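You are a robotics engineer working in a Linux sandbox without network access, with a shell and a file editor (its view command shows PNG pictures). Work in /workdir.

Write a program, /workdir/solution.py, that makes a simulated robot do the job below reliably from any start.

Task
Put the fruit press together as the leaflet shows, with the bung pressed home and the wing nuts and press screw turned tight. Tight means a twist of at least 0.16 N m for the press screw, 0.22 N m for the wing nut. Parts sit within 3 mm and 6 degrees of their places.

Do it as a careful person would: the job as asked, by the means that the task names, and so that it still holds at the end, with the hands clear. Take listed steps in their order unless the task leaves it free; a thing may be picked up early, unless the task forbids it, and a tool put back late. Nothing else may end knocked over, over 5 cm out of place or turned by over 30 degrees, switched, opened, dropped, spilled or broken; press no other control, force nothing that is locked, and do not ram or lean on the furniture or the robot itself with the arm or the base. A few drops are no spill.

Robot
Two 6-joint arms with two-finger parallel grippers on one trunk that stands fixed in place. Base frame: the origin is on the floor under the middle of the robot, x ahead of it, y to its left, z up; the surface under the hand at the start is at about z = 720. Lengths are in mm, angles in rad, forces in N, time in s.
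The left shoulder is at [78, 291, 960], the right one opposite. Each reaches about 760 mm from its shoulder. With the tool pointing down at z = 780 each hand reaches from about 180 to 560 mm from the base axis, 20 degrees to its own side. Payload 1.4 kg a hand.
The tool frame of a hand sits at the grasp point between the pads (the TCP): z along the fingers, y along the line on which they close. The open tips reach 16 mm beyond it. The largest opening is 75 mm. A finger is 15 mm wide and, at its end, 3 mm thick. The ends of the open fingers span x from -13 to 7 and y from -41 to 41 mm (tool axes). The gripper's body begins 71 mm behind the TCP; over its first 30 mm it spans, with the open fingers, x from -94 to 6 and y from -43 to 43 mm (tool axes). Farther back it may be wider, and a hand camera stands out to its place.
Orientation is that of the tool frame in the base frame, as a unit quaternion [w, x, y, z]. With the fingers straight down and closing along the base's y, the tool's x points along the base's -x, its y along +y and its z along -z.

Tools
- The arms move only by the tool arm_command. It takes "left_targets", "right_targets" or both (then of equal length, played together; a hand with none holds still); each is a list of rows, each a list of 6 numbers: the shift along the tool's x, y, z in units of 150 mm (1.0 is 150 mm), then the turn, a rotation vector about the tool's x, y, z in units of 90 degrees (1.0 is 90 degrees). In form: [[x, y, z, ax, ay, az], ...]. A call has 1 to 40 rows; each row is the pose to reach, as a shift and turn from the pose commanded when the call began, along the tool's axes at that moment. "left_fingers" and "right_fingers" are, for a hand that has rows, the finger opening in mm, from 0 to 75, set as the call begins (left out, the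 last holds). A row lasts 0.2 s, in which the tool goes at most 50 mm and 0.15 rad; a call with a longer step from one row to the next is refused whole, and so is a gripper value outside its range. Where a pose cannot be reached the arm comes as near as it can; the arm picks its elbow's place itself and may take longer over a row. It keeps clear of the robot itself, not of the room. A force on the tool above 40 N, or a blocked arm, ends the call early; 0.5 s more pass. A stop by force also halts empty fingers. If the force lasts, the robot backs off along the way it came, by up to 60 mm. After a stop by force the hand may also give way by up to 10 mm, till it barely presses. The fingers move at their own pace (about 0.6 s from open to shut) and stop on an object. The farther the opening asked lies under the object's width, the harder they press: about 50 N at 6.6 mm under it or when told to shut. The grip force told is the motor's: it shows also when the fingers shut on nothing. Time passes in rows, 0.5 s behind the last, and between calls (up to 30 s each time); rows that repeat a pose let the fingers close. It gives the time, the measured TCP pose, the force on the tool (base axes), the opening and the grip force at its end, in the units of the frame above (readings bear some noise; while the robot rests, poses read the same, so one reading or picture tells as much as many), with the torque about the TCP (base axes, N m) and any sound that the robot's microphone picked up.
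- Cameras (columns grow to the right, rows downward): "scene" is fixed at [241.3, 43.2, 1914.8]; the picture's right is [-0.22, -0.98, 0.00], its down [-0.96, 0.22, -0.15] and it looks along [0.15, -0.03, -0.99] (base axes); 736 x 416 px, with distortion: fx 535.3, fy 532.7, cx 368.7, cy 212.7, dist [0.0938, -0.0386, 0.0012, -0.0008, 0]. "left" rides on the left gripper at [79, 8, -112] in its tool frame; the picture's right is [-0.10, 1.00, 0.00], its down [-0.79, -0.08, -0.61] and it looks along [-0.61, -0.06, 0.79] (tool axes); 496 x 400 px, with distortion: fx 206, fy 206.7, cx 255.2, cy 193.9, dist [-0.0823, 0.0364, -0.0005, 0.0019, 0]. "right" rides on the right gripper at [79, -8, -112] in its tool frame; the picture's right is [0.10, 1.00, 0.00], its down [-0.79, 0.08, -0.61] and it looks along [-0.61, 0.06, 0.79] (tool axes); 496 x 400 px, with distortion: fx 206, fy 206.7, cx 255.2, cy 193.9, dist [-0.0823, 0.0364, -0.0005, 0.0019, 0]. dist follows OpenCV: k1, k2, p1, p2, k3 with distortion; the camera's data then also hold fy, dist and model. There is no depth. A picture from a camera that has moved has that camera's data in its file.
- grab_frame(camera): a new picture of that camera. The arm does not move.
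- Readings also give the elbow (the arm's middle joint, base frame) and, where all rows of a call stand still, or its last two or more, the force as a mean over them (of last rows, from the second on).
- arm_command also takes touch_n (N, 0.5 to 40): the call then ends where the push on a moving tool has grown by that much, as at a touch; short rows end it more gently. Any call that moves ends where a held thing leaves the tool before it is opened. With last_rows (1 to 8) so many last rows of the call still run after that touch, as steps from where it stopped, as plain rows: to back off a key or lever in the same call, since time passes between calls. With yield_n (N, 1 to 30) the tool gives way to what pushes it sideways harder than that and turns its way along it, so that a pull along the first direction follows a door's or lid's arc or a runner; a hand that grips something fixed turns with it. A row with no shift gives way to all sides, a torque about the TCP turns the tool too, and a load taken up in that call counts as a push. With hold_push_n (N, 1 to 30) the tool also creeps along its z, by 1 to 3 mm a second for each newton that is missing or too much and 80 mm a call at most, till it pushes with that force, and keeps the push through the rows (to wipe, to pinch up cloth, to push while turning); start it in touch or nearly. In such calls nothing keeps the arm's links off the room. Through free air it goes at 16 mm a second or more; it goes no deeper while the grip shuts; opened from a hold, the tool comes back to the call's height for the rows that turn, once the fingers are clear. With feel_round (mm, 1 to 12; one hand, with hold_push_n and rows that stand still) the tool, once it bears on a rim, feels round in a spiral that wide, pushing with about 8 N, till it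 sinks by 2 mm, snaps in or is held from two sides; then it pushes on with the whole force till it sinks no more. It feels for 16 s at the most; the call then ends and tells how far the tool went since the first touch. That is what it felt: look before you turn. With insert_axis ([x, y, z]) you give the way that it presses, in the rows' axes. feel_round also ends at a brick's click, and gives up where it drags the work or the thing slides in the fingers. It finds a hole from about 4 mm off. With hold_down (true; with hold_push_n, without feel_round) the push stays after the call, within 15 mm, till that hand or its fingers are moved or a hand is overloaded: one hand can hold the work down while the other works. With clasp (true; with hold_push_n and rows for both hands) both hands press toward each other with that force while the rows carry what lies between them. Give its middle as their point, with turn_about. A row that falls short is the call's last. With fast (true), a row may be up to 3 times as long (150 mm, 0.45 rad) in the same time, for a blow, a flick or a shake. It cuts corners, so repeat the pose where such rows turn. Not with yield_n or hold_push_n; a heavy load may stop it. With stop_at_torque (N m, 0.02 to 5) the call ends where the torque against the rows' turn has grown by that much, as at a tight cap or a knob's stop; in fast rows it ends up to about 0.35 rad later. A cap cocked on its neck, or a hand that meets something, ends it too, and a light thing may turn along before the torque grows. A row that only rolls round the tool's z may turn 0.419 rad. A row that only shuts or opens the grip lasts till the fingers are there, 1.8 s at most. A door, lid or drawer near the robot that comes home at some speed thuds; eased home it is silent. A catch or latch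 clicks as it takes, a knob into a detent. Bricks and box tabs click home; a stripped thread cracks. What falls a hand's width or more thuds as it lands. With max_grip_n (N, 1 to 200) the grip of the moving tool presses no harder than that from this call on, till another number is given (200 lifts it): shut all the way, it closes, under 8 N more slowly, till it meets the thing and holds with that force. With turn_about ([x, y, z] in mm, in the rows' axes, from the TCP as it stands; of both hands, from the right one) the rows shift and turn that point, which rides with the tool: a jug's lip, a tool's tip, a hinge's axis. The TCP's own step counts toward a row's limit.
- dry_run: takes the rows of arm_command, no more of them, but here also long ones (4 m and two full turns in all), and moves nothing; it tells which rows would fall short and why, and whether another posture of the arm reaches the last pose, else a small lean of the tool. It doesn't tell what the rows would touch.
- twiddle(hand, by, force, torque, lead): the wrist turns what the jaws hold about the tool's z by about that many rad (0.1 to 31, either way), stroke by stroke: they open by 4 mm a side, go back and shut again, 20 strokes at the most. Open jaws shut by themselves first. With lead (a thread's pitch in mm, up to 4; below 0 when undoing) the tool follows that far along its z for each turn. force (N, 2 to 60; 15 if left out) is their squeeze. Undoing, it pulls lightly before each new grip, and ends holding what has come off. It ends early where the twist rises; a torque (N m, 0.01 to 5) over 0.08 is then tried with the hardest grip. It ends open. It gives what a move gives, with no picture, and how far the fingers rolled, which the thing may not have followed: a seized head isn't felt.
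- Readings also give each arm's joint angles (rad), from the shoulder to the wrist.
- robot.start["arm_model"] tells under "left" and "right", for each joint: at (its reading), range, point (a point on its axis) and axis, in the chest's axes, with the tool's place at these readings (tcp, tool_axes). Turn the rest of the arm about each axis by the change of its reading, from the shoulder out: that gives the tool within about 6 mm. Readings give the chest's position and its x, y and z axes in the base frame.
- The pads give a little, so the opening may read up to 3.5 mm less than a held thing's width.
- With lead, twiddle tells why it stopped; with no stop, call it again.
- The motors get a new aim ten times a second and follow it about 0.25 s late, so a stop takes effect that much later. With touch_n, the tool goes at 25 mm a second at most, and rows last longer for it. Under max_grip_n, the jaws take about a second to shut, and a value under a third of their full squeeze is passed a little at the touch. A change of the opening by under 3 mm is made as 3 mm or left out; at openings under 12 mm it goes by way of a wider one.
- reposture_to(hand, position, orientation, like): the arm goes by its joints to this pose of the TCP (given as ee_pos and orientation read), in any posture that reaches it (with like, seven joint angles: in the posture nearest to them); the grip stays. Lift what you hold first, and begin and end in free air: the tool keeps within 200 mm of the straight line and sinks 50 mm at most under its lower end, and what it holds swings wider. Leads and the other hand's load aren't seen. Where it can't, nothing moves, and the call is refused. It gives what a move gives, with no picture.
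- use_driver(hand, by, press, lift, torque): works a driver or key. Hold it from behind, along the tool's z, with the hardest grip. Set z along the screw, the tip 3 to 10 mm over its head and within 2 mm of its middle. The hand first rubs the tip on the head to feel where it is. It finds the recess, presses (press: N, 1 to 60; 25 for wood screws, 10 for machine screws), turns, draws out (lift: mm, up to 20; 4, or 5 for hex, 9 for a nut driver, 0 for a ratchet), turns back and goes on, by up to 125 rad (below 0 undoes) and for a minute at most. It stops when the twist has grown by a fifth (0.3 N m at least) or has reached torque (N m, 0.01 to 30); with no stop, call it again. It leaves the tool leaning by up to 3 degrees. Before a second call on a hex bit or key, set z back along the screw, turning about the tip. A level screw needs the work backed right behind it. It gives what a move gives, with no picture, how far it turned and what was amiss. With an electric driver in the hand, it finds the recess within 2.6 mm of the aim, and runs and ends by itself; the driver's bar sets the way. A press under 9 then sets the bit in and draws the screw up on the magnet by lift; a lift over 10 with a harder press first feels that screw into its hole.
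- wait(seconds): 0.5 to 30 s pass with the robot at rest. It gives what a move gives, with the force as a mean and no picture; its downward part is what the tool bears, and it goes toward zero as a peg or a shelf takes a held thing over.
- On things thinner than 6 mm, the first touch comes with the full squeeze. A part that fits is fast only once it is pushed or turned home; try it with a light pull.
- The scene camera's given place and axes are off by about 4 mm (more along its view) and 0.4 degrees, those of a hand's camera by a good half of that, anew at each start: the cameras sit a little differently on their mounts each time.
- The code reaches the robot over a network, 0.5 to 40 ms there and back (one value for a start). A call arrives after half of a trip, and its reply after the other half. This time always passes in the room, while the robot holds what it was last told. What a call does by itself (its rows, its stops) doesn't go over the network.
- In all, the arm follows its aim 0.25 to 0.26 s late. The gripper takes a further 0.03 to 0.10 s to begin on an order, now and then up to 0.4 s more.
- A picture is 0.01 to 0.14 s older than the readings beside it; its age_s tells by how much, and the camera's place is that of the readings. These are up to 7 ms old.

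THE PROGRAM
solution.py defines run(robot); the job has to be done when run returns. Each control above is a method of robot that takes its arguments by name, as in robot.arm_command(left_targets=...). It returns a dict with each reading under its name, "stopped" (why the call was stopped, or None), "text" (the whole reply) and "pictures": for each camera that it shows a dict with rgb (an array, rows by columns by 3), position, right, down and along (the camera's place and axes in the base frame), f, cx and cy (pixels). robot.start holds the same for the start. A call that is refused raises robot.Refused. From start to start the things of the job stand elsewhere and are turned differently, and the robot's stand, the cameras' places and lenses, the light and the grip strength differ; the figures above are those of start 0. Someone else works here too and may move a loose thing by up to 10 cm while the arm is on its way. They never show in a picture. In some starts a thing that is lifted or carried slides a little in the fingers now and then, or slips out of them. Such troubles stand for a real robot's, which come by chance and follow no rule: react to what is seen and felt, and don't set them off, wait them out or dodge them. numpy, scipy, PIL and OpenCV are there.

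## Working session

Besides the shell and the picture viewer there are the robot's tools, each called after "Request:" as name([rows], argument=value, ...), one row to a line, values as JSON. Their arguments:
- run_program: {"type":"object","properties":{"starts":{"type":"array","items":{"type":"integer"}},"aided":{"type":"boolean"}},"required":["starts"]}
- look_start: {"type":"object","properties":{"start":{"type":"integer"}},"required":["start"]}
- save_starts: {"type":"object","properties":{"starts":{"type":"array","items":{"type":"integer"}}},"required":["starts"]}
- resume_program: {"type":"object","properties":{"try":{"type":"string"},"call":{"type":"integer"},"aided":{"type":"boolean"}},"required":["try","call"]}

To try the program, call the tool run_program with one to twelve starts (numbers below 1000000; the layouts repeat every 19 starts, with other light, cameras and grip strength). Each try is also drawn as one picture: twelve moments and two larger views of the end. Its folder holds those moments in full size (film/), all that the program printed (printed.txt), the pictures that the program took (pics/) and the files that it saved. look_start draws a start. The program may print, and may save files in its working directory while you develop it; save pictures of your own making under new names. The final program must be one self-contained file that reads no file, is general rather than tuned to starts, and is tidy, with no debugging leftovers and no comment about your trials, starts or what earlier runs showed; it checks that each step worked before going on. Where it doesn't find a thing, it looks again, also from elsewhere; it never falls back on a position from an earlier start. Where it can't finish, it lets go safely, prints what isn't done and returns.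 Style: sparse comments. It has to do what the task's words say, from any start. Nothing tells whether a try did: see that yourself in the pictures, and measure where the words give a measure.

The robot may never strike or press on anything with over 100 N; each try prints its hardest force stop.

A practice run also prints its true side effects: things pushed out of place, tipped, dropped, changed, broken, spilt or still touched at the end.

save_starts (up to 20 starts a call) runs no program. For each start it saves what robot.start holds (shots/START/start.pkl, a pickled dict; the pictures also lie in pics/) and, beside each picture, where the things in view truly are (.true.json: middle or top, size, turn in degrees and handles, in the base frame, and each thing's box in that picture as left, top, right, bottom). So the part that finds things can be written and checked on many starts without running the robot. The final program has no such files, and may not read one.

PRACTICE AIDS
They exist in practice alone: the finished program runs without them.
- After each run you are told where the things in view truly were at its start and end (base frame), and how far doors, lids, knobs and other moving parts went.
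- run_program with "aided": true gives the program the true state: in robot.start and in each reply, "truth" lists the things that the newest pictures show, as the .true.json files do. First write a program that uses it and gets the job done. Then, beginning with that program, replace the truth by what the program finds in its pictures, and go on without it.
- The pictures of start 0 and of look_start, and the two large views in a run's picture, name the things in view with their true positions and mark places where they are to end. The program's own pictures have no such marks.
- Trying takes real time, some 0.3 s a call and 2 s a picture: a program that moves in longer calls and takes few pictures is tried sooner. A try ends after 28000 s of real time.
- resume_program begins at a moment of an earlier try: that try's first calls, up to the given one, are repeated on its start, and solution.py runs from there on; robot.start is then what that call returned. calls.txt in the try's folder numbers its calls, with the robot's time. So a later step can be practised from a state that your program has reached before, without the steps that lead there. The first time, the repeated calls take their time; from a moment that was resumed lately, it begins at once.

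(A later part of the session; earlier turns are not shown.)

```bash
cd /workdir; cat src/g_job.py; cat dev/t138.py; cat dev/lib.py; cat build.sh
```

```text
# ---------------------------------------------------------------- looking and moving

# Tool place, heading and tilt of the left hand's first looks; the right hand's are their mirror image.
SURVEY = (((340, 400, 1000), 0, 0), ((470, 330, 1010), -25, 22), ((340, 150, 1000), 20, 0),
          ((420, 60, 1010), -15, 28), ((330, 60, 990), -75, 5))
PARK = ((230, 520, 1010), 10, 5)


class Hands:
    def __init__(self, robot):
        self.robot = robot
        self.left, self.right = self.arms = [Arm(robot, side) for side in ("left", "right")]
        self.left.other, self.right.other = self.right, self.left
        self.scene = Mount(robot.start["pictures"]["scene"])
        self.room = room = Room(self.arms)
        self.planner, self.trying, self.waiting = Planner(room), None, []
        self.base, self.rack, self.cage, self.beam, self.ram, self.strainer, self.block, self.bung, self.leaflet = (
            room.add(make()) for make in
            (make_base, make_rack, make_cage, make_beam, make_ram, make_strainer, make_block, make_bung, make_leaflet))
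        stave, nut = make_stave(), make_nut()
        self.staves = [room.add(stave, pocket, self.rack) for pocket in POCKETS]
        self.nuts = [room.add(nut), room.add(nut)]
        self.screw = room.add(make_screw(), pose(rz(90), (0, 0, 4)), self.block)

    def view(self, picture, arm=None):
        mount = arm or self.scene
        q = arm and arm.chain.ik(camera_pose(picture) @ inv(arm.lens)) - TRAIL * arm.slack
        balls = np.vstack([other.balls(other.q, other.gap) for other in self.arms])
        eye = arm.pose @ arm.lens @ nudge(arm.errors[11:]) if arm else mount.camera(q, mount.errors)
        balls = np.c_[carry(inv(eye), balls[:, :3]), balls[:, 3] + (1.5 if arm else 8)]
        return View(picture, mount, q, balls[np.linalg.norm(balls[:, :3], axis=1) > balls[:, 3] + 25])

    def snap(self, arm=None):
        name = arm.side if arm else "scene"
        return self.view(self.robot.grab_frame(camera=name)["pictures"][name], arm)

    def look(self, arm, at=None):
        """A picture by the hand's camera. Laid over the press and the thing, it corrects the hand's place."""
        room, view = self.room, self.snap(arm)
        if at is None:
            return view
        given, place, before, results = view.pose, at.local, at.pose, []
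        seated = at.rides(self.base)
        loose = spread(0.7, 0.7, 0.2, az=0.6) if seated else spread(2, 2, 0.2, az=150 / at.part.size)
        movers = {} if at is self.base else {at: loose}
        press = room.family(self.base)
        shown = list(dict.fromkeys(press + room.family(at)))
        for coarse in (False, True):
            view.pose, at.local = given, place
            if coarse and seated:
                room.swivel(view, shown, 1.5)
            elif coarse:
                room.choose([view], at, pose(p=grid(span(5, 1), span(5, 1), span(2, 1))) @ before, 1.0)
                level = shift(z=before[2, 3] - at.pose[2, 3])
                view.pose = level @ view.pose
                at.put(level @ at.pose, at.holder)
            room.adjust([view], movers, press, reaches=(3.5, 2.5, 1.5))
            results.append((np.prod(room.agreement([view], *shown)), view.pose, at.local))
        _, view.pose, at.local = max(results, key=lambda result: result[0])
        if seated:
            view.pose, at.local = before @ inv(at.pose) @ view.pose, place
        arm.correction = view.pose @ inv(given) @ arm.correction
        dbg("  camera", (arm.pose - inv(arm.correction) @ arm.pose)[:3, 3], np.degrees(angle_axis(arm.correction[:3, :3])), results[0][0], results[1][0], movers and at)
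        return view

    def posture(self, arm, place, yaw, tilt):
        return arm.chain.ik(pose(pointing(arm.sign * yaw, tilt), np.multiply(place, [1, arm.sign, 1])))

    def park(self, arm):
        q = self.posture(arm, *PARK)
        if np.abs(arm.q - q).max() > 0.1:
            arm.sweep(self.planner.route(arm, q, arm.gap))

    def travel(self, arm, q, fingers=None):
        if arm.margin(q) < -0.05:
            raise Failed("the place is out of reach")
        self.park(arm.other)
        arm.correction = np.eye(4)
        arm.sweep(self.planner.route(arm, q, max(arm.gap, fingers or 0)), fingers=fingers, rest=2)

    def find_lens(self, arm, shots):
        """Learns how the camera sits on the hand from where it shows the open fingers."""
        room, views = Room([]), [copy.copy(view) for view in shots]
        fingers = room.add(make_fingers(), np.eye(4))
        for view in views:
            view.pose, view.balls = arm.lens, view.balls[:0]
        room.choose(views, fingers, pose(p=grid(span(7, 1), span(7, 1), span(12, 2)) @ arm.lens[:3, :3].T), 1.0)
        room.adjust(views, {fingers: spread(3, 3, 3)}, reaches=(2.5, 1.5, 1.5))
        dbg("lens", arm, offset(inv(fingers.pose @ arm.lens) @ arm.lens)[:3], *room.agreement(views, fingers))
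        if room.agreement(views, fingers)[0] > 0.6:
            left = spread_about(inv(arm.lens), np.eye(4), x=0.35, y=0.35, z=0.35, ax=0.18, ay=0.18, az=0.18)
            arm.errors[11:], arm.doubt[11:, 11:] = offset(inv(fingers.pose @ arm.lens) @ arm.lens), left @ left.T

    def tour(self, arm, lean):
        """Pictures of the whole table by the hand's camera."""
        shots = []
        for place, yaw, tilt in SURVEY:
            arm.sweep([self.posture(arm, place, yaw + lean, tilt + abs(lean) / 2)], fingers=75, rest=2)
            shots.append(self.snap(arm))
        self.find_lens(arm, shots)
        arm.tone = np.median([view.table_tone() for view in shots], 0) - 0.1
        arm.sweep([self.posture(arm, (380, 300, 1030), 0, 15), self.posture(arm, *PARK)])
        return shots

    def survey(self):
        """Finds all things, and with them the errors of the arms and cameras."""
        room = self.room
        views = [self.view(self.robot.start["pictures"]["scene"])]
        for arm in self.arms:
            arm.sweep([self.posture(arm, *PARK)])
        views.append(self.snap())
        self.scene.tone = views[-1].table_tone()
        large = [self.base, self.rack, self.cage, self.beam, self.ram, self.strainer, self.block]
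        for lean in (0, 20, -20):
            shots = {arm: self.tour(arm, lean) for arm in self.arms}
            for least in (0.42, 0.42, 0.36, 0.3):
                for thing in large:
                    if not thing.found:
                        room.search(views, thing, least=least)
                for arm in self.arms:
                    views += self.align(arm, shots[arm], views, [thing for thing in large if thing.found])
                if all(thing.found for thing in large) and (least < 0.4 or not any(shots.values())):
                    break
            if self.base.found and all(arm.aligned for arm in self.arms):
                break
        else:
            raise Failed("the press was not found")
        x, y, yaw = grid(span(7, 1.2), span(7, 1.2), span(3, 1)).T
        room.choose(views, self.base, self.base.pose @ pose(rz(yaw), np.c_[x, y, 0 * x]), 1.0)
        room.area = WORK_AREA[:2] + around(self.base.middle, 510)[2:]
        self.find_leaflet(views)
        for thing in large:
            if thing is not self.base and not (thing.found and room.search(views, thing, around(thing.middle, 75))):
                room.search(views, thing)
        self.calibrate(views, [thing for thing in large if thing.found])
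        sides = [self.base.pose @ pose(rz(yaw)) for yaw in (0, 180)]
        self.base.put(min(sides, key=lambda M: room.shade(views, carry(M, [DRAIN, 0, FLOOR - 2]))))
        for thing in (*self.nuts, self.bung):
            room.search(views, thing, least=0.33)
        dbg("SURVEY", self)
        with contextlib.suppress(Failed):
            self.find(views)

    def find_leaflet(self, views):
        middle = self.base.pose[:2, 3] + [190, 150]
        self.leaflet.put(on_table(*middle))
        for half, step, blur in (((130, 260, 18), (14, 14, 4.5), 3.0), ((14, 14, 4), (3, 3, 1), 1.0)):
            x, y, yaw = grid(*map(span, half, step)).T
            poses = self.leaflet.pose @ pose(rz(yaw), np.c_[x, y, 0 * x])
            self.room.choose(self.room.best_views(views, carry(self.leaflet.pose, [50, 0, 110]), 20, 2) + views[1:2],
                             self.leaflet, poses, blur)
        self.room.adjust(views, {self.leaflet: spread(5, 5, az=2)})
        dbg("leaflet", self.leaflet, self.room.agreement(views, self.leaflet))

    def align(self, arm, shots, views, things):
        """Takes from shots those that can be laid over the things, and returns them."""
        room, good, merits = self.room, [], {}
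        marks = [member for thing in things for member in room.family(thing)]
        for view in sorted(shots, key=lambda view: -len(room.outline(view, marks)[0])):
            guide = good or [other for other in views if other.mount is arm]
            errors, doubt = arm.errors, arm.doubt
            if guide:
                room.adjust(guide, {}, marks, reaches=(1.5,), learn=True)
            view.pose = arm.camera(view.q, arm.errors)
            arm.errors, arm.doubt = errors, doubt
            room.swivel(view, marks, 3.5 if guide else 8.0)
            room.adjust([view], {}, marks, reaches=(5, 4, 3, 2))
            fits, counts = np.transpose([room.agreement([view], thing) for thing in things])
            merits[view] = fits @ counts / (counts.sum() + 30)
            dbg("  align", arm.side, merits[view], fits, counts)
            good = [other for other in merits if merits[other] > max(0.42, 0.8 * max(merits.values()))]
        shots[:] = [view for view in shots if view not in good]
        arm.aligned |= bool(good)
        if arm.aligned:
            room.adjust(views + good, {thing: spread(5, 5, 0.3, az=2) for thing in things}, marks)
        return good

    def calibrate(self, views, things):
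        """Fits things, arms and cameras to the views. Those that fit badly are laid over anew, or left out."""
        room, movers = self.room, {thing: spread(5, 5, 0.3, az=2) for thing in things}
        for again in (True, False):
            room.adjust(views, movers, things, reaches=(4, 3, 2, 1.5))
            for arm in self.arms:
                fits = {view: room.agreement([view], *things)[0] for view in views if view.mount is arm}
                poor = [view for view in fits if fits[view] < 0.7 * max(fits.values())]
                dbg("  fits", arm, np.array(list(fits.values())), len(poor))
                views[:] = [view for view in views if view not in poor]
                if poor and again:
                    views += self.align(arm, poor, views, things)
        room.adjust(views, movers, reaches=(3, 2, 2, 1.5), learn=True)

    def vantage(self, point, distances, apart_from=None, arms=None):
        """Takes a hand to where its camera sees the point well, and returns that arm."""
        options, probes = [], point + np.r_[at_height(ngon(12, 5), 3), [6 * UP]]
        things = [thing for thing in self.room.known() if np.linalg.norm(thing.middle - point) > 5]
        yaw, tilt, distance = grid(np.arange(-160, 161, 20), np.arange(-45, 46, 10), distances).T
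        for arm in arms or self.arms:
            tools = pose(pointing(yaw, tilt), point) @ pose(p=-arm.lens[:3, 3] - np.outer(distance, [-0.25, 0, 0.97]))
            stack = arm.solve(tools, exact=False)
            cost = distance / 60 + np.abs(tilt + 10) / 30 + 0.2 * np.abs(stack - arm.q).sum(1)
            usable = arm.margin(stack) > 0.22
            eyes = (tools @ arm.lens)[:, :3, 3]
            options += [(cost[k], arm, stack[k], eyes[k]) for k in np.flatnonzero(usable)]
        options = [(price + 1.5 * self.room.hidden(eye, probes, things).sum(), arm, q) for price, arm, q, eye in options
                   if apart_from is None or np.linalg.norm(eye - apart_from) > 80]
        for price, arm, q in sorted(options, key=lambda option: option[0]):
            if price < 11 and self.planner.clearance(arm, q, arm.gap) > 20:
                self.travel(arm, q)
                return arm
        return None

    def lost(self):
        """The things without a place that have not been looked for since."""
        return [thing for thing in self.room.things if thing.local is None and not thing.sought]

    def need(self, thing):
        if not thing.found:
            raise Failed(f"the {thing.part.name} was not found")

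    def find(self, earlier=()):
        """Looks for the things without a place, from one side after another. Doubtful finds are the last resort."""
        views, refuted, doubtful = [], [], []
        for view in self.lookouts(earlier) if self.lost() else ():
            views.append(view)
            for thing in self.lost():
                if self.discover(view, thing, refuted):
                    place, merit = thing.middle, self.room.merit([view], thing)
                    dbg("FIND?", thing, merit)
                    borne_out = self.confirm(view, thing)
                    if borne_out is None and place[0] > WORK_AREA[0]:
                        doubtful.append((merit, thing, thing.local, thing.holder))
                    if not borne_out:
                        refuted.append(place)
                        thing.local = thing.holder = None
                dbg("FIND", thing)
            dbg_view(self.room, view)
            if not self.lost():
                return
        for stave in self.staves:
            if stave in self.lost():
                self.room.trace(views, stave, [self.base, self.rack])
                dbg("TRACE", stave)
        for _, thing, local, holder in sorted(doubtful, key=lambda find: -find[0]):
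            if thing.local is None:
                thing.local, thing.holder = local, holder
        for thing in self.lost():
            thing.sought = True

    def discover(self, view, thing, refuted):
        """Looks for a thing in a picture: in its last place, close by, anywhere on the table, and on other things."""
        room = self.room
        if thing.last_seen is None:
            return room.search([view], thing, WORK_AREA, TABLE, 0.45, refuted)
        thing.local, thing.holder = thing.last_place
        if thing.found and any(np.linalg.norm(thing.middle - place) < 5 for place in refuted):
            thing.local = thing.holder = None
        if thing.found and thing.holder:
            if thing.part.pitch:
                room.choose([view], thing, thing.pose @ pose(rz(np.arange(0, 180, 5))), 1.0)
            room.adjust([view], {thing: spread(2, 2, 1, az=2)})
            if thing.part.broad and room.agreement([view], thing)[1] > 70:
                room.grope([view], thing)
            if thing.holder is self.rack and room.evidence(view, thing) < 0.55:
                room.tip(view, thing)
            if room.evidence(view, thing, 0) > 0.55:
                return True
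            thing.local = thing.holder = None
        if any(room.search([view], thing, area, TABLE, least, refuted)
               for area, least in ((around(thing.last_seen, 140), 0.36), (WORK_AREA, 0.45))):
            return True
        if not thing.part.slim:
            return room.search([view], thing, around(thing.last_seen, 140), TABLE + 18, 0.5, refuted, askew=True)
        ledges = [(self.base, FLOOR, 85), (self.rack, 29, 85), (self.beam, 15.5, 115)]
        return any(room.search([view], thing, around(ledge.middle, half), ledge.pose[2, 3] + height, 0.45, refuted)
                   for ledge, height, half in ledges[:3 if thing.part.small else 1] if ledge.found)

    def confirm(self, view, thing):
        """Tells whether a second, closer look bears out a thing that was found; None if there can be no such look."""
        arm = self.vantage(thing.middle, np.array([140, 190, 250, 310]) + thing.part.size, view.eye)
        if arm is None:
            return None
        view = self.look(arm, thing.holder)
        dbg_view(self.room, view)
        if thing.holder:
            return self.room.evidence(view, thing) > 0.4
        return self.room.reconsider(view, thing, 0.33)

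    def lookouts(self, earlier):
        """Pictures from where the hands are, from above, and then of what is still unseen of the table."""
        room, (x0, x1, y0, y1) = self.room, self.room.area
        cells = at_height(grid(np.arange(x0 + 40, x1, 15), np.arange(y0 + 30, y1, 15)), TABLE + 10)
        cells[np.linalg.norm((cells - self.base.middle)[:, :2], axis=1) < 90, 2] += FLOOR
        cells = cells[room.clearance(np.c_[cells, 0 * cells[:, 0]][:, None], room.known(), floor=False) > 6]
        wanted = np.ones(len(cells))
        for thing in self.lost():
            if thing.last_seen is not None:
                wanted += 30 * np.exp(-(np.linalg.norm((cells - thing.last_seen)[:, :2], axis=1) / 130) ** 4)
        near = np.linalg.norm(cells[:, None] - cells, axis=2) < 60

        def seen(view):
            wanted[(np.linalg.norm(cells - view.eye, axis=1) < 480) & ~room.covered(view, cells)] *= 0.25
            return view

        for view in earlier:
            seen(view)
        for arm in [] if earlier else sorted(self.arms, key=lambda arm: arm.pose[2, 3]) + [None]:
            yield self.look(arm)
        for _ in range(16):
            centre = np.argmax(wanted * (near @ wanted))
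            wanted[centre] = 0
            arm = self.vantage(cells[centre], (200, 260, 330))
            if arm:
                yield seen(self.look(arm))
            else:
                wanted[near[centre]] *= 0.5
from lib import *
h=job(69,64,'s20'); room=h.room; a=h.right; DEV['log']=io.StringIO()
print(fmt(h.block),fmt(h.screw),h.screw.holder)
a.errors=a.errors*0
vs=[]; marks=room.family(h.base)+[h.rack]
for n in (1132,1143,1154,1156,1158,1160,1166,1168,1170,1174,1176,1178):
    v=pic(h,85,102,n,36); room.swivel(v,marks,8); room.adjust([v],{},marks,reaches=(5,4,3,2)); vs.append(v)
good=[v for v in vs if room.agreement([v],*marks)[0]>.45]
room.adjust(good,{},marks,reaches=(3,2,1.5),learn=True)
for v in vs:
    v.pose=v.camera(a.errors); room.swivel(v,marks,2); room.adjust([v],{},marks,reaches=(3,2,1.5))
room.adjust(vs,{h.block:spread(5,5,.3,az=4)},marks,reaches=(5,4,3,2))
print(fmt(h.block),[round(room.agreement([v],h.block)[0],2) for v in vs])
keep=h.screw.local; print('upright',[round(room.agreement([v],h.screw)[0],2) for v in vs])
room.adjust(vs,{h.screw:spread(2,2,1,3,3,5)},reaches=(6,5,4,3,2)); print(fmt(h.screw),offset(inv(keep)@h.screw.local)*np.repeat([1,57.3],3),[round(room.agreement([v],h.screw)[0],2) for v in vs])
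h.screw.local=keep; ims=[]
pickle.dump((a.errors,a.doubt,h.block.local,[(v.n,v.pose) for v in vs]),open('../tmp/p102.pkl','wb'))
DEV['log']=None
for v in vs[2:5]:
    h.snap=lambda arm=None: v
    try: h.spot(a,h.screw)
    except Failed as e: print(e); h.screw.local,h.screw.holder=h.screw.last_place
    ims.append(overlay(room,v,4,at=h.screw.middle,half=70,text=v.n))
sheet(ims,3)
h=job(69,62,'s16')
for n in (731,744):
    v=pic(h,85,100,n); print(n,fmt(h.right.chain.fk(h.right.motors)),tilt_of(h.right.chain.fk(h.right.motors)),np.degrees(h.right.motors))
import sys,glob,pickle,os,time
os.environ['OMP_NUM_THREADS']=os.environ['OPENBLAS_NUM_THREADS']='1'
for f in sorted(glob.glob('/workdir/src/*.py'))+['/workdir/dev/debug.py']: exec(compile(open(f).read(),f,'exec'))
DEV['dir']='/workdir/tmp'
def sheet(ims,cols,name='a'):
    h=max(i.shape[0] for i in ims); w=max(i.shape[1] for i in ims)
    ims=[np.pad(i,((0,h-i.shape[0]),(0,w-i.shape[1]),(0,0))) for i in ims]
    while len(ims)%cols: ims.append(ims[0]*0)
    cv2.imwrite(f'/workdir/tmp/{name}.png',np.vstack([np.hstack(ims[i:i+cols]) for i in range(0,len(ims),cols)]))
class End(BaseException): pass
def folder(run,start='*'): return glob.glob(f'/workdir/runs/{int(run):03d}_start{start}')[0]
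class Replay:
    class Refused(Exception): pass
    def __init__(s,run,start='*',until=1e9):
        s.f=open(folder(run,start)+'/tape.pkl','rb'); s.start=pickle.load(s.f); s.until=until; DEV.update(n=0,calls=0,t=0.)
    def __getattr__(s,name):
        def call(**k):
            if DEV['calls']>=s.until: raise End('until')
            try: n,_,r=pickle.load(s.f)
            except EOFError: raise End('tape out')
            if n!=name: raise End(f'diverged at {DEV["calls"]}: {name} for {n}')
            DEV['calls']+=1; DEV['n']+=name=='grab_frame'; DEV['t']=r.get('time',DEV['t']); return r
        return call
def tape(run,start='*'):
    f=open(folder(run,start)+'/tape.pkl','rb'); out=[('start',{},pickle.load(f))]
    while True:
        try: out.append(pickle.load(f))
        except EOFError: return out
def plot(curves,w=260,h=260,dots=True,title=''):
    im=np.full((h,w,3),255,np.uint8); A=np.vstack([np.c_[x,y] for x,y in curves]); lo,hi=A.min(0),A.max(0); hi=hi+1e-6
    f=lambda x,y: np.int32((np.c_[x,y]-lo)/(hi-lo)*[w-20,-(h-34)]+[10,h-16])
    if lo[1]<0<hi[1]: cv2.polylines(im,[f([lo[0],hi[0]],[0,0])],False,(200,200,200))
    for (x,y),c in zip(curves,itertools.cycle([(200,0,0),(0,0,220),(0,150,0),(0,150,200),(150,0,150),(0,0,0)])):
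        if dots!='only': cv2.polylines(im,[f(x,y)],False,c,1,cv2.LINE_AA)
        if dots:
            for p in f(x,y): cv2.circle(im,tuple(p),1,c,-1)
    cv2.putText(im,'%s y %.2f..%.2f'%(title,lo[1],hi[1]),(2,12),0,.4,(0,0,0)); cv2.putText(im,'x %.2f..%.2f'%(lo[0],hi[0]),(2,h-3),0,.4,(0,0,0)); return im
import io,contextlib,types
def replay(run,st,until=1e9,hook=None):
    """Runs the run's own solution.py on its tape; returns its module namespace with ['H']."""
    G={}; exec(compile(open(folder(run,st)+'/solution.py').read(),'sol','exec'),G)
    R=Replay(run,st,until); G['DEV']=DEV; DEV['log']=io.StringIO(); G['Tap']=lambda r:r; G['save_state']=lambda h,*a:G.update(H=h)
    G['dbg_view']=lambda room,v,text='': hook and hook(G,room,v)
    try: G['run'](R)
    except (End,Exception) as e: print("replay end:",e)
    DEV['log']=None; return G
def job(run,st,name=None):
    h=Job(Replay(run,st))
    if name: load_state(h,name if '/' in name else folder(run,st)+'/'+name+'.pkl')
    return h
def snaps(run,st):
    """Yields (n, job, view) with the state as it was at each dbg_view."""
    f=f'/workdir/tmp/v{run}_{st}.pkl'
    if not os.path.exists(f): os.system(f'cd /workdir/dev; python3 snaps.py {run} {st} >/dev/null')
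    h=job(run,st); th=h.room.things; ref=lambda x: None if x is None else getattr(h,x) if isinstance(x,str) else th[x]
    for s in pickle.load(open(f,'rb')):
        for t,(l,o) in zip(th,s['things']): t.local,t.holder=l,ref(o)
        h.room.area=WORK_AREA[:2]+around(h.base.middle,510)[2:]
        for a,d in zip(h.arms,s['arms']): vars(a).update(d); a.cargo=ref(a.cargo)
        v=View.__new__(View); vars(v).update(s['view']); v.mount=getattr(h,s['side']); v.maps={}; v.rgb=s['rgb'].astype(np.float32); v.root=np.sqrt(v.rgb+10); v.n=s['n']
        yield s['n'],h,v
RUNS={s:r for r,ss in ((22,(0,1,3,4,5,6)),(23,(7,8,9,10,11,13)),(24,(14,15,16,17,18)),(21,(2,12))) for s in ss}
def assemble(h):
    b=h.base; h.strainer.put(b.pose@shift(z=FLOOR),b); h.cage.put(b.pose@pose(rz(90),(0,0,FLOOR)),b)
    for s,slot in zip(h.staves,SLOTS): s.put(h.cage.pose@slot,h.cage)
    h.ram.put(b.pose@shift(z=FLOOR+20),b); h.beam.put(b.pose@pose(rz(90),(0,0,SHOULDER)),b); h.bung.put(b.pose@shift(DRAIN,0,FLOOR-7.2),b)
def topview(h,x=(250,780),y=(-480,330),sc=.55,text='',extra=()):
    im=np.full((int((x[1]-x[0])*sc),int((y[1]-y[0])*sc),3),235,np.uint8)
    f=lambda P: np.int32(np.c_[(y[1]-P[:,1])*sc,(x[1]-P[:,0])*sc]*8)
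    col=dict(steel=(170,170,170),cream=(255,60,60),brown=(60,90,130),wood=(90,170,220),red=(40,40,200),brass=(0,160,0),black=(0,0,0))
    S=[(carry(t.pose,s),t) for t in h.room.known() for s in t.part.solids]
    for P,t in sorted(S,key=lambda a:a[0][:,2].max()+1000*(a[1].part.size<30)):
        c=col[t.part.colour] if t is not h.leaflet else (200,220,220)
        if t is h.base and P[:,2].max()<TABLE+18: c=(120,120,200)
        if t is h.base and P[:,2].max()>TABLE+36: c=(70,70,70)
        if t is h.base and 18<P[:,2].max()-TABLE<27: cv2.polylines(im,[cv2.convexHull(f(P))],True,c,1,cv2.LINE_AA,3); continue
        cv2.fillConvexPoly(im,cv2.convexHull(f(P)),c,cv2.LINE_AA,3)
    for P,c in extra: cv2.polylines(im,[f(np.array(P))],False,c,1,cv2.LINE_AA,3)
    cv2.putText(im,str(text),(3,16),0,.6,(0,0,0),2); return im
def frames(h,run,st,wanted):
    """Yields (n, view) from a tape, with the arms as they were read."""
    f=open(folder(run,st)+'/tape.pkl','rb'); pickle.load(f); n=0
    while n<max(wanted):
        name,k,r=pickle.load(f)
        if name=='grab_frame':
            n+=1
            if n in wanted:
                side=k['camera']; arm=None if side=='scene' else getattr(h,side)
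                if arm: arm.correction=np.eye(4)
                v=h.view(r['pictures'][side],arm); v.n=n; yield n,v
        else:
            for a in h.arms:
                if a.side+'_joint angles' in r: a.note(r)
def pic(h,run,st,n,gap=75):
    """A View from a run's pics/ folder (no tape)."""
    import json
    f=glob.glob(folder(run,st)+'/pics/%03d_*.png'%n)[0]; side=f.split('_')[-1][:-4]
    j=f[:-4]+'.json'
    p=json.load(open(j if os.path.exists(j) else folder(run,st)+'/pics/000_scene.json')); p['rgb']=cv2.imread(f)[...,::-1].copy()
    arm=None if side=='scene' else getattr(h,side)
    if arm: arm.correction=np.eye(4); arm.motors=arm.chain.ik(camera_pose(p)@inv(arm.lens)); arm.slack=np.zeros(6); arm.gap=gap
    v=h.view(p,arm); v.n=n; return v
#!/bin/bash
# ./build.sh final | ./build.sh EXPERIMENT
cd /workdir
if [ "$1" = final ]; then cat src/*.py | grep -v '^ *dbg' > solution.py; else cat src/*.py dev/debug.py exp/$1.py > solution.py; fi
python3 -m py_compile solution.py && wc -l solution.py
```

```bash
cd /workdir/dev; time python3 t138.py 2>&1 | tail -30; cd ..; sed -n 275,297p src/e_vision.py; cat src/j_steps.py
```

```text
block[388.7 -269.1 719.5 yaw -0.2 slant 0.0] press screw[388.7 -269.1 723.5 yaw 89.8 slant 0.0] <lib.Thing object at 0x7f1ce149e470>
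block[390.6 -268.4 719.3 yaw 0.2 slant 0.0] [0.0, 0.0, np.float64(0.0), np.float64(0.16), np.float64(0.04), np.float64(0.24), np.float64(0.04), np.float64(0.39), np.float64(0.11), np.float64(0.16), np.float64(0.1), 0.0]
upright [0.0, 0.0, np.float64(0.54), np.float64(0.21), np.float64(0.24), np.float64(0.26), np.float64(0.21), np.float64(0.27), np.float64(0.29), np.float64(0.29), np.float64(0.1), 0.0]
press screw[387.0 -265.3 722.5 yaw 91.1 slant 2.3] [ 3.13  3.67 -0.78  1.62 -1.68  0.88] [0.0, 0.0, np.float64(0.27), np.float64(0.33), np.float64(0.31), np.float64(0.25), np.float64(0.15), np.float64(0.18), np.float64(0.33), np.float64(0.44), np.float64(0.22), 0.0]
1039/176 1705   camera [-0.88 -1.6   0.51] [-0.04 -0.02 -0.24] 499.17 492.11 block[389.1 -268.9 719.3 yaw -0.2 slant 0.0]
1039/176 1705   spot press screw[388.9 -268.9 723.4 yaw 89.7 slant 0.1] 0.54 46 0.47
1039/176 1705   camera [-2.04 -4.01  1.08] [-0.01  0.07 -0.75] 253.16 238.39 block[386.3 -269.1 719.3 yaw 0.0 slant 0.0]
1039/176 1705   spot press screw[385.9 -269.2 723.3 yaw 90.0 slant 0.3] 0.30 69 0.31
1039/176 1705   camera [-3.23 -7.04  0.76] [ 0.08  0.06 -1.13] 310.91 320.77 block[385.6 -275.6 719.4 yaw 0.4 slant 0.0]
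1039/176 1705   spot press screw[385.1 -275.6 723.4 yaw 90.7 slant 0.3] 0.19 73 0.33
the press screw is not where it was
731 [359.1 -161.1 765.3 yaw -58.6 slant 164.3] (hd 122 tilt -16) [ 40.18  33.68 119.74  27.85 105.68 -81.23]
744 [328.8 -187.1 918.0 yaw -143.7 slant 142.4] (hd 32 tilt 7) [ 42.19  12.56 111.97  54.01 127.55   7.38]
            points, tangents, _ = self.outline(view, self.family(thing))
            if len(points) > 5:
                thin = len(points) // 100 + 1
                for i in range(0, len(poses), 1500):
                    M = moves[i:i + 1500]
                    moved = carry(M, points[::thin])
                    normals = view.normals(moved, tangents[::thin] @ np.swapaxes(M[:, :3, :3], 1, 2))
                    scores[i:i + 1500] += view.support(moved, normals, blur)
        if scores.any():
            thing.put(poses[scores.argmax()], thing.holder)

    def best_views(self, views, point, size, n=3):
        """The views that show the place most closely."""
        probes = point + np.r_[at_height(ngon(0.6 * size, 6), 0), [12 * UP]]
        merits = [(~self.covered(view, probes)).mean() ** 2 / view.pixel_size(point) for view in views]
        return [views[i] for i in np.argsort(merits)[::-1][:n] if merits[i] > 0]

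    def silhouette(self, view, things):
        mask = np.zeros(view.rgb.shape[:2], np.uint8)
        for thing in things:
            for solid in thing.part.solids:
                corners = carry(thing.pose, solid)
                if ((corners - view.eye) @ view.pose[:3, 2]).min() > 20:


# ---------------------------------------------------------------- the leaflet's steps

STAGES = ["bung", "strainer disc", "basket cage", "staves", "press ram", "cross beam", "wing nuts", "press screw"]


def upright_hand(arm, tools):
    return np.maximum(np.degrees(np.arccos(np.clip(-tools[:, 2, 2], -1, 1))) - 45, 0) / 15


class Job(Turner):
    def fit_bung(self):
        self.need(self.bung)
        goals = [Stop(pose(rz(yaw), (DRAIN, 0, FLOOR - 7.2)), self.base, 7.2) for yaw in (0, 120, 240)]
        arm, stop, goal = self.bring(self.bung, goals, self.planner.lay_downs(self.bung))
        snapped = self.press(arm, self.enter(arm, stop, goal))
        self.release(arm, stop, snapped)
        if not snapped:
            raise Failed("the bung doesn't snap home")

    def fit_strainer(self):
        self.place(self.strainer, [Stop(pose(rz(yaw), (0, 0, FLOOR)), self.base, 18) for yaw in (0, 120, 240)])

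    def fit_cage(self):
        """Takes the cage down a little off centre, to clear the bung, and then onto the pins."""
        goals = [Stop(pose(rz(yaw), (0, 0, FLOOR)), self.base, 25) for yaw in (90, -90)]
        if any(goal.holds(self.cage) for goal in goals):
            return
        arm, stop, goal = self.bring(self.cage, goals)
        aside = pose(p=3.5 * self.base.pose[:3, 0]) @ goal
        arm.settle(shift(z=stop.entry + HOVER) @ aside, 0.7, arm.foot)
        arm.line(shift(z=20) @ aside, 5, free=False)
        arm.settle(shift(z=20) @ goal, 0.7, arm.foot, 2, free=False)
        dbg("  past bung", arm.miss(goal, arm.foot))
        self.lower(arm, goal, 17)
        self.release(arm, stop)

    def slot_order(self):
        """The slots that take a stave by its narrow sides come first, while there is room beside them."""
        way = unit((self.cage.middle - self.right.chain.shoulder)[:2])
        along = [(self.cage.pose @ slot)[:2, 0] @ way for slot in SLOTS]
        return [SLOTS[k] for k in np.argsort([-abs(a) - 0.01 * a for a in along])]

    def pick_end(self, stave, plan):
        """Takes that end of a fallen stave for its top which gives the better plan."""
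        ends, costs = [stave.pose, stave.pose @ pose(ry(180), 98 * UP)], []
        for stave.local in ends:
            costs.append((plan() or [NO_WAY])[0])
        stave.local = ends[np.argmin(costs)]

    def fit_stave(self, slot):
        seat = self.cage.pose @ slot
        goals = [Stop(shift(z=drop) @ slot @ pose(rz(yaw)), self.cage, 72 - drop, seat @ pose(rz(yaw)), cost, 6)
                 for drop, cost in ((0, 0), (8, 0.3), (18, 1.5)) for yaw in (0, 180)]
        staves = [stave for stave in self.staves if stave.found]
        loose = [stave for stave in staves
                 if stave.holder is not self.cage or np.linalg.norm((stave.pose - seat)[:2, 3]) < 10]
        if not loose:
            raise Failed("a stave was not found")
        pockets = [Stop(pocket, self.rack, 25) for pocket in POCKETS
                   if all(np.linalg.norm((self.rack.pose @ pocket - stave.pose)[:3, 3]) > 15 for stave in loose)]
        if sum(stave.holder is self.rack for stave in loose) > 1:
            # A fallen stave that no hand gets at waits till the rack is out of the way.
            loose = [stave for stave in loose if stave.holder or self.planner.at_hand(stave)]
        for stave in sorted(loose, key=lambda stave: (stave.holder is None, stave.holder is not self.cage)):
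            if stave.holder is not self.rack:
                middles = pockets + (self.planner.set_downs(stave) if slant(stave.resting) > 45 else [])
                if stave.holder is None:
                    self.pick_end(stave, lambda: self.planner.plan(stave, goals, middles, upright_hand))
                return self.place(stave, goals, middles, upright_hand)
        dbg("SLOT", heading(seat[:3, 0]))
        dbg_quiet(True)
        for middles in ([], pockets):
            plans = [self.planner.plan(stave, goals, middles, upright_hand) for stave in loose]
            costs = [plan[0] if plan else NO_WAY for plan in plans]
            if min(costs) < 4.6:
                break
        dbg_quiet(False)
        far = [np.linalg.norm(stave.middle - self.right.chain.shoulder) for stave in loose]
        self.place(loose[np.argmin(costs - 0.004 * np.array(far))], goals, pockets, upright_hand)

    def off_centre(self, ram):
        """Looks into the basket, from above or else from two sides; tells how far the ram is from the middle."""
        room, middle, cage = self.room, self.base.pose @ shift(z=FLOOR + 20), self.cage.local
        top, views = carry(middle, 88 * UP), []
        for _ in range(2):
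            arm = self.vantage(top, (130, 160, 190), arms=[view.mount.other for view in views])
            if arm is None:
                break
            views.append(self.look(arm, self.base))
            room.choose(views, ram, pose(p=grid(span(6, 1), span(6, 1), span(1, 1))) @ middle, 1.0)
            room.adjust(views, {ram: spread(2, 2, 0.7), self.cage: spread(1, 1, 0.1, az=1)}, [self.base], (2, 1.5, 1.5))
            dbg("  ram at", (ram.pose - middle)[:3, 3], *room.agreement(views, ram), "cage", (self.cage.local - cage)[:3, 3], arm, tilt_of(arm.pose))
            dbg_view(room, views[-1])
            self.cage.local = cage
            if unit(views[0].eye - top)[2] > 0.9 and room.agreement(views, ram)[0] > 0.65:
                break
        if not views:
            raise Failed("the basket can't be looked into")
        return (ram.pose - middle)[:3, 3] * [1, 1, 0]

    def fit_ram(self):
        """Lowers the ram into the basket. It has play there, and is shifted till it stands in the middle."""
        ram, goals = self.ram, [Stop(pose(rz(yaw), (0, 0, FLOOR + 20)), self.base, 78) for yaw in (0, 120, 240)]
        self.need(ram)
        if ram.holder is not self.base or ram.pose[2, 3] > goals[0].where[2, 3] + 4:
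            self.place(ram, goals, (), upright_hand)
        for within in (1.4, 1.4, 1.7, 2.0, 2.3):
            error, seen = self.off_centre(ram), ram.pose
            if np.linalg.norm(error) < within:
                return
            plan = self.planner.plan(ram, goals, (), upright_hand)
            if plan is None:
                raise Failed("no way to take the press ram")
            _, arm, grasp, width, stop = plan
            self.grip(arm, ram, grasp, width)
            ram.local[::2, 3] = (inv(arm.pose) @ seen)[::2, 3]
            goal = pose(p=(stop.where - ram.pose)[:3, 3] * [1, 1, 0]) @ arm.pose
            dbg("  shift", arm.miss(goal))
            arm.line(shift(z=4) @ arm.pose, 4, free=False)
            arm.settle(shift(z=4) @ goal, 0.6, arm.foot)
            arm.line(goal, 4, free=False)
            arm.settle(goal, 0.7, arm.foot, 2, free=False)
            dbg("  shifted", arm.miss(goal, arm.foot))
            self.release(arm, stop, sure=True)
        raise Failed("the press ram is off centre")

    def stand_nut(self, nut):
        """Stands a nut on its foot in the open. Let go at a slant, it tips onto its foot."""
        for _ in range(6):
            self.need(nut)
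            if slant(nut.resting) < 10:
                return
            goals = [Stop(place @ pose(rx(side * lean), 8.4 * np.sin(np.radians(lean)) * UP),
                          lands=place, cost=cost, spare=spare, back=lean)
                     for place in self.planner.free_places(nut, np.eye(4)) for side in (-1, 1)
                     for lean, cost, spare in ((0, 0, 12), (20, 0.25, 12), (30, 0.55, 12), (36, 1.5, 4.5))]
            self.place(nut, goals, self.planner.lay_downs(nut))
            nut.lose()
            self.find()
        raise Failed("the wing nut doesn't stand")

    def fit_beam(self):
        self.place(self.beam, [Stop(pose(rz(yaw), (0, 0, SHOULDER)), self.base, STUD_TOP - SHOULDER, peek=(-45, 0, 0))
                               for yaw in (90, -90)])

    def fit_nut(self, side):
        """Winds a nut onto the stud on this side; the two nuts are alike."""
        def order(nut):
            if not nut.found:
                return 2, 0
            if nut.holder is self.base:
                return (-2 if side * nut.local[1, 3] > 0 else 3), 0
            return -(nut.holder in self.arms), np.linalg.norm(nut.middle - goals[0].where[:3, 3])

        goals = [Stop(pose(rz(yaw), (0, side * POST, STUD_TOP - 11)), self.base, 11) for yaw in range(0, 360, 15)]
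        nut = min(self.nuts, key=order)
        self.need(nut)
        if nut.holder is not self.base:
            self.stand_nut(nut)
            arm, stop, goal = self.bring(nut, goals, self.planner.set_downs(nut), upright_hand)
            self.enter(arm, stop, goal)
            self.release(arm, stop)
        self.wind(nut, TABLE + BEAM_TOP)

    def fit_screw(self):
        if self.screw.holder is not self.base:
            goals = [Stop(pose(rz(yaw), (0, 0, SHOULDER - 10.5)), self.base, 36.5) for yaw in range(0, 360, 15)]
            arm, stop, goal = self.bring(self.screw, goals, (), upright_hand)
            self.enter(arm, stop, goal)
            self.release(arm, stop)
        self.crank(self.screw, TABLE + FLOOR + 108)

    def steps(self):
        """What is to be done, in the leaflet's order: the stage, a step and its details."""
        yield "bung", self.fit_bung
        yield "strainer disc", self.fit_strainer
        yield "basket cage", self.fit_cage
        for slot in self.slot_order():
            yield "staves", self.fit_stave, slot
        yield "press ram", self.fit_ram
        for nut in self.nuts:
            yield "cross beam", self.stand_nut, nut
        yield "cross beam", self.fit_beam
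        for side in (1, -1):
            yield "wing nuts", self.fit_nut, side
        yield "press screw", self.fit_screw

    def clear_off(self):
        """Puts back whatever is still held, and takes the hands away."""
        for _ in range(3):
            try:
                self.withdraw()
                for arm in self.arms:
                    if arm.cargo:
                        self.put_aside(arm)
                    self.park(arm)
                return
            except Failed as why:
                print(f"While clearing off, {why}.")


def run(robot):
    job, stage = Job(robot), STAGES[0]
    try:
        job.survey()
        dbg_save(job, "survey")
        for stage, *step in job.steps():
            job.attempt(*step)
            dbg_save(job, stage)
        print("The press is put together.")
    except Exception as why:
        dbg("CRASH", __import__("traceback").format_exc())
        print(f"Stopped, as {why}. Not done: {', '.join(STAGES[STAGES.index(stage):])}.")
    job.clear_off()
real	0m5.002s
user	0m4.857s
sys	0m0.171s
```

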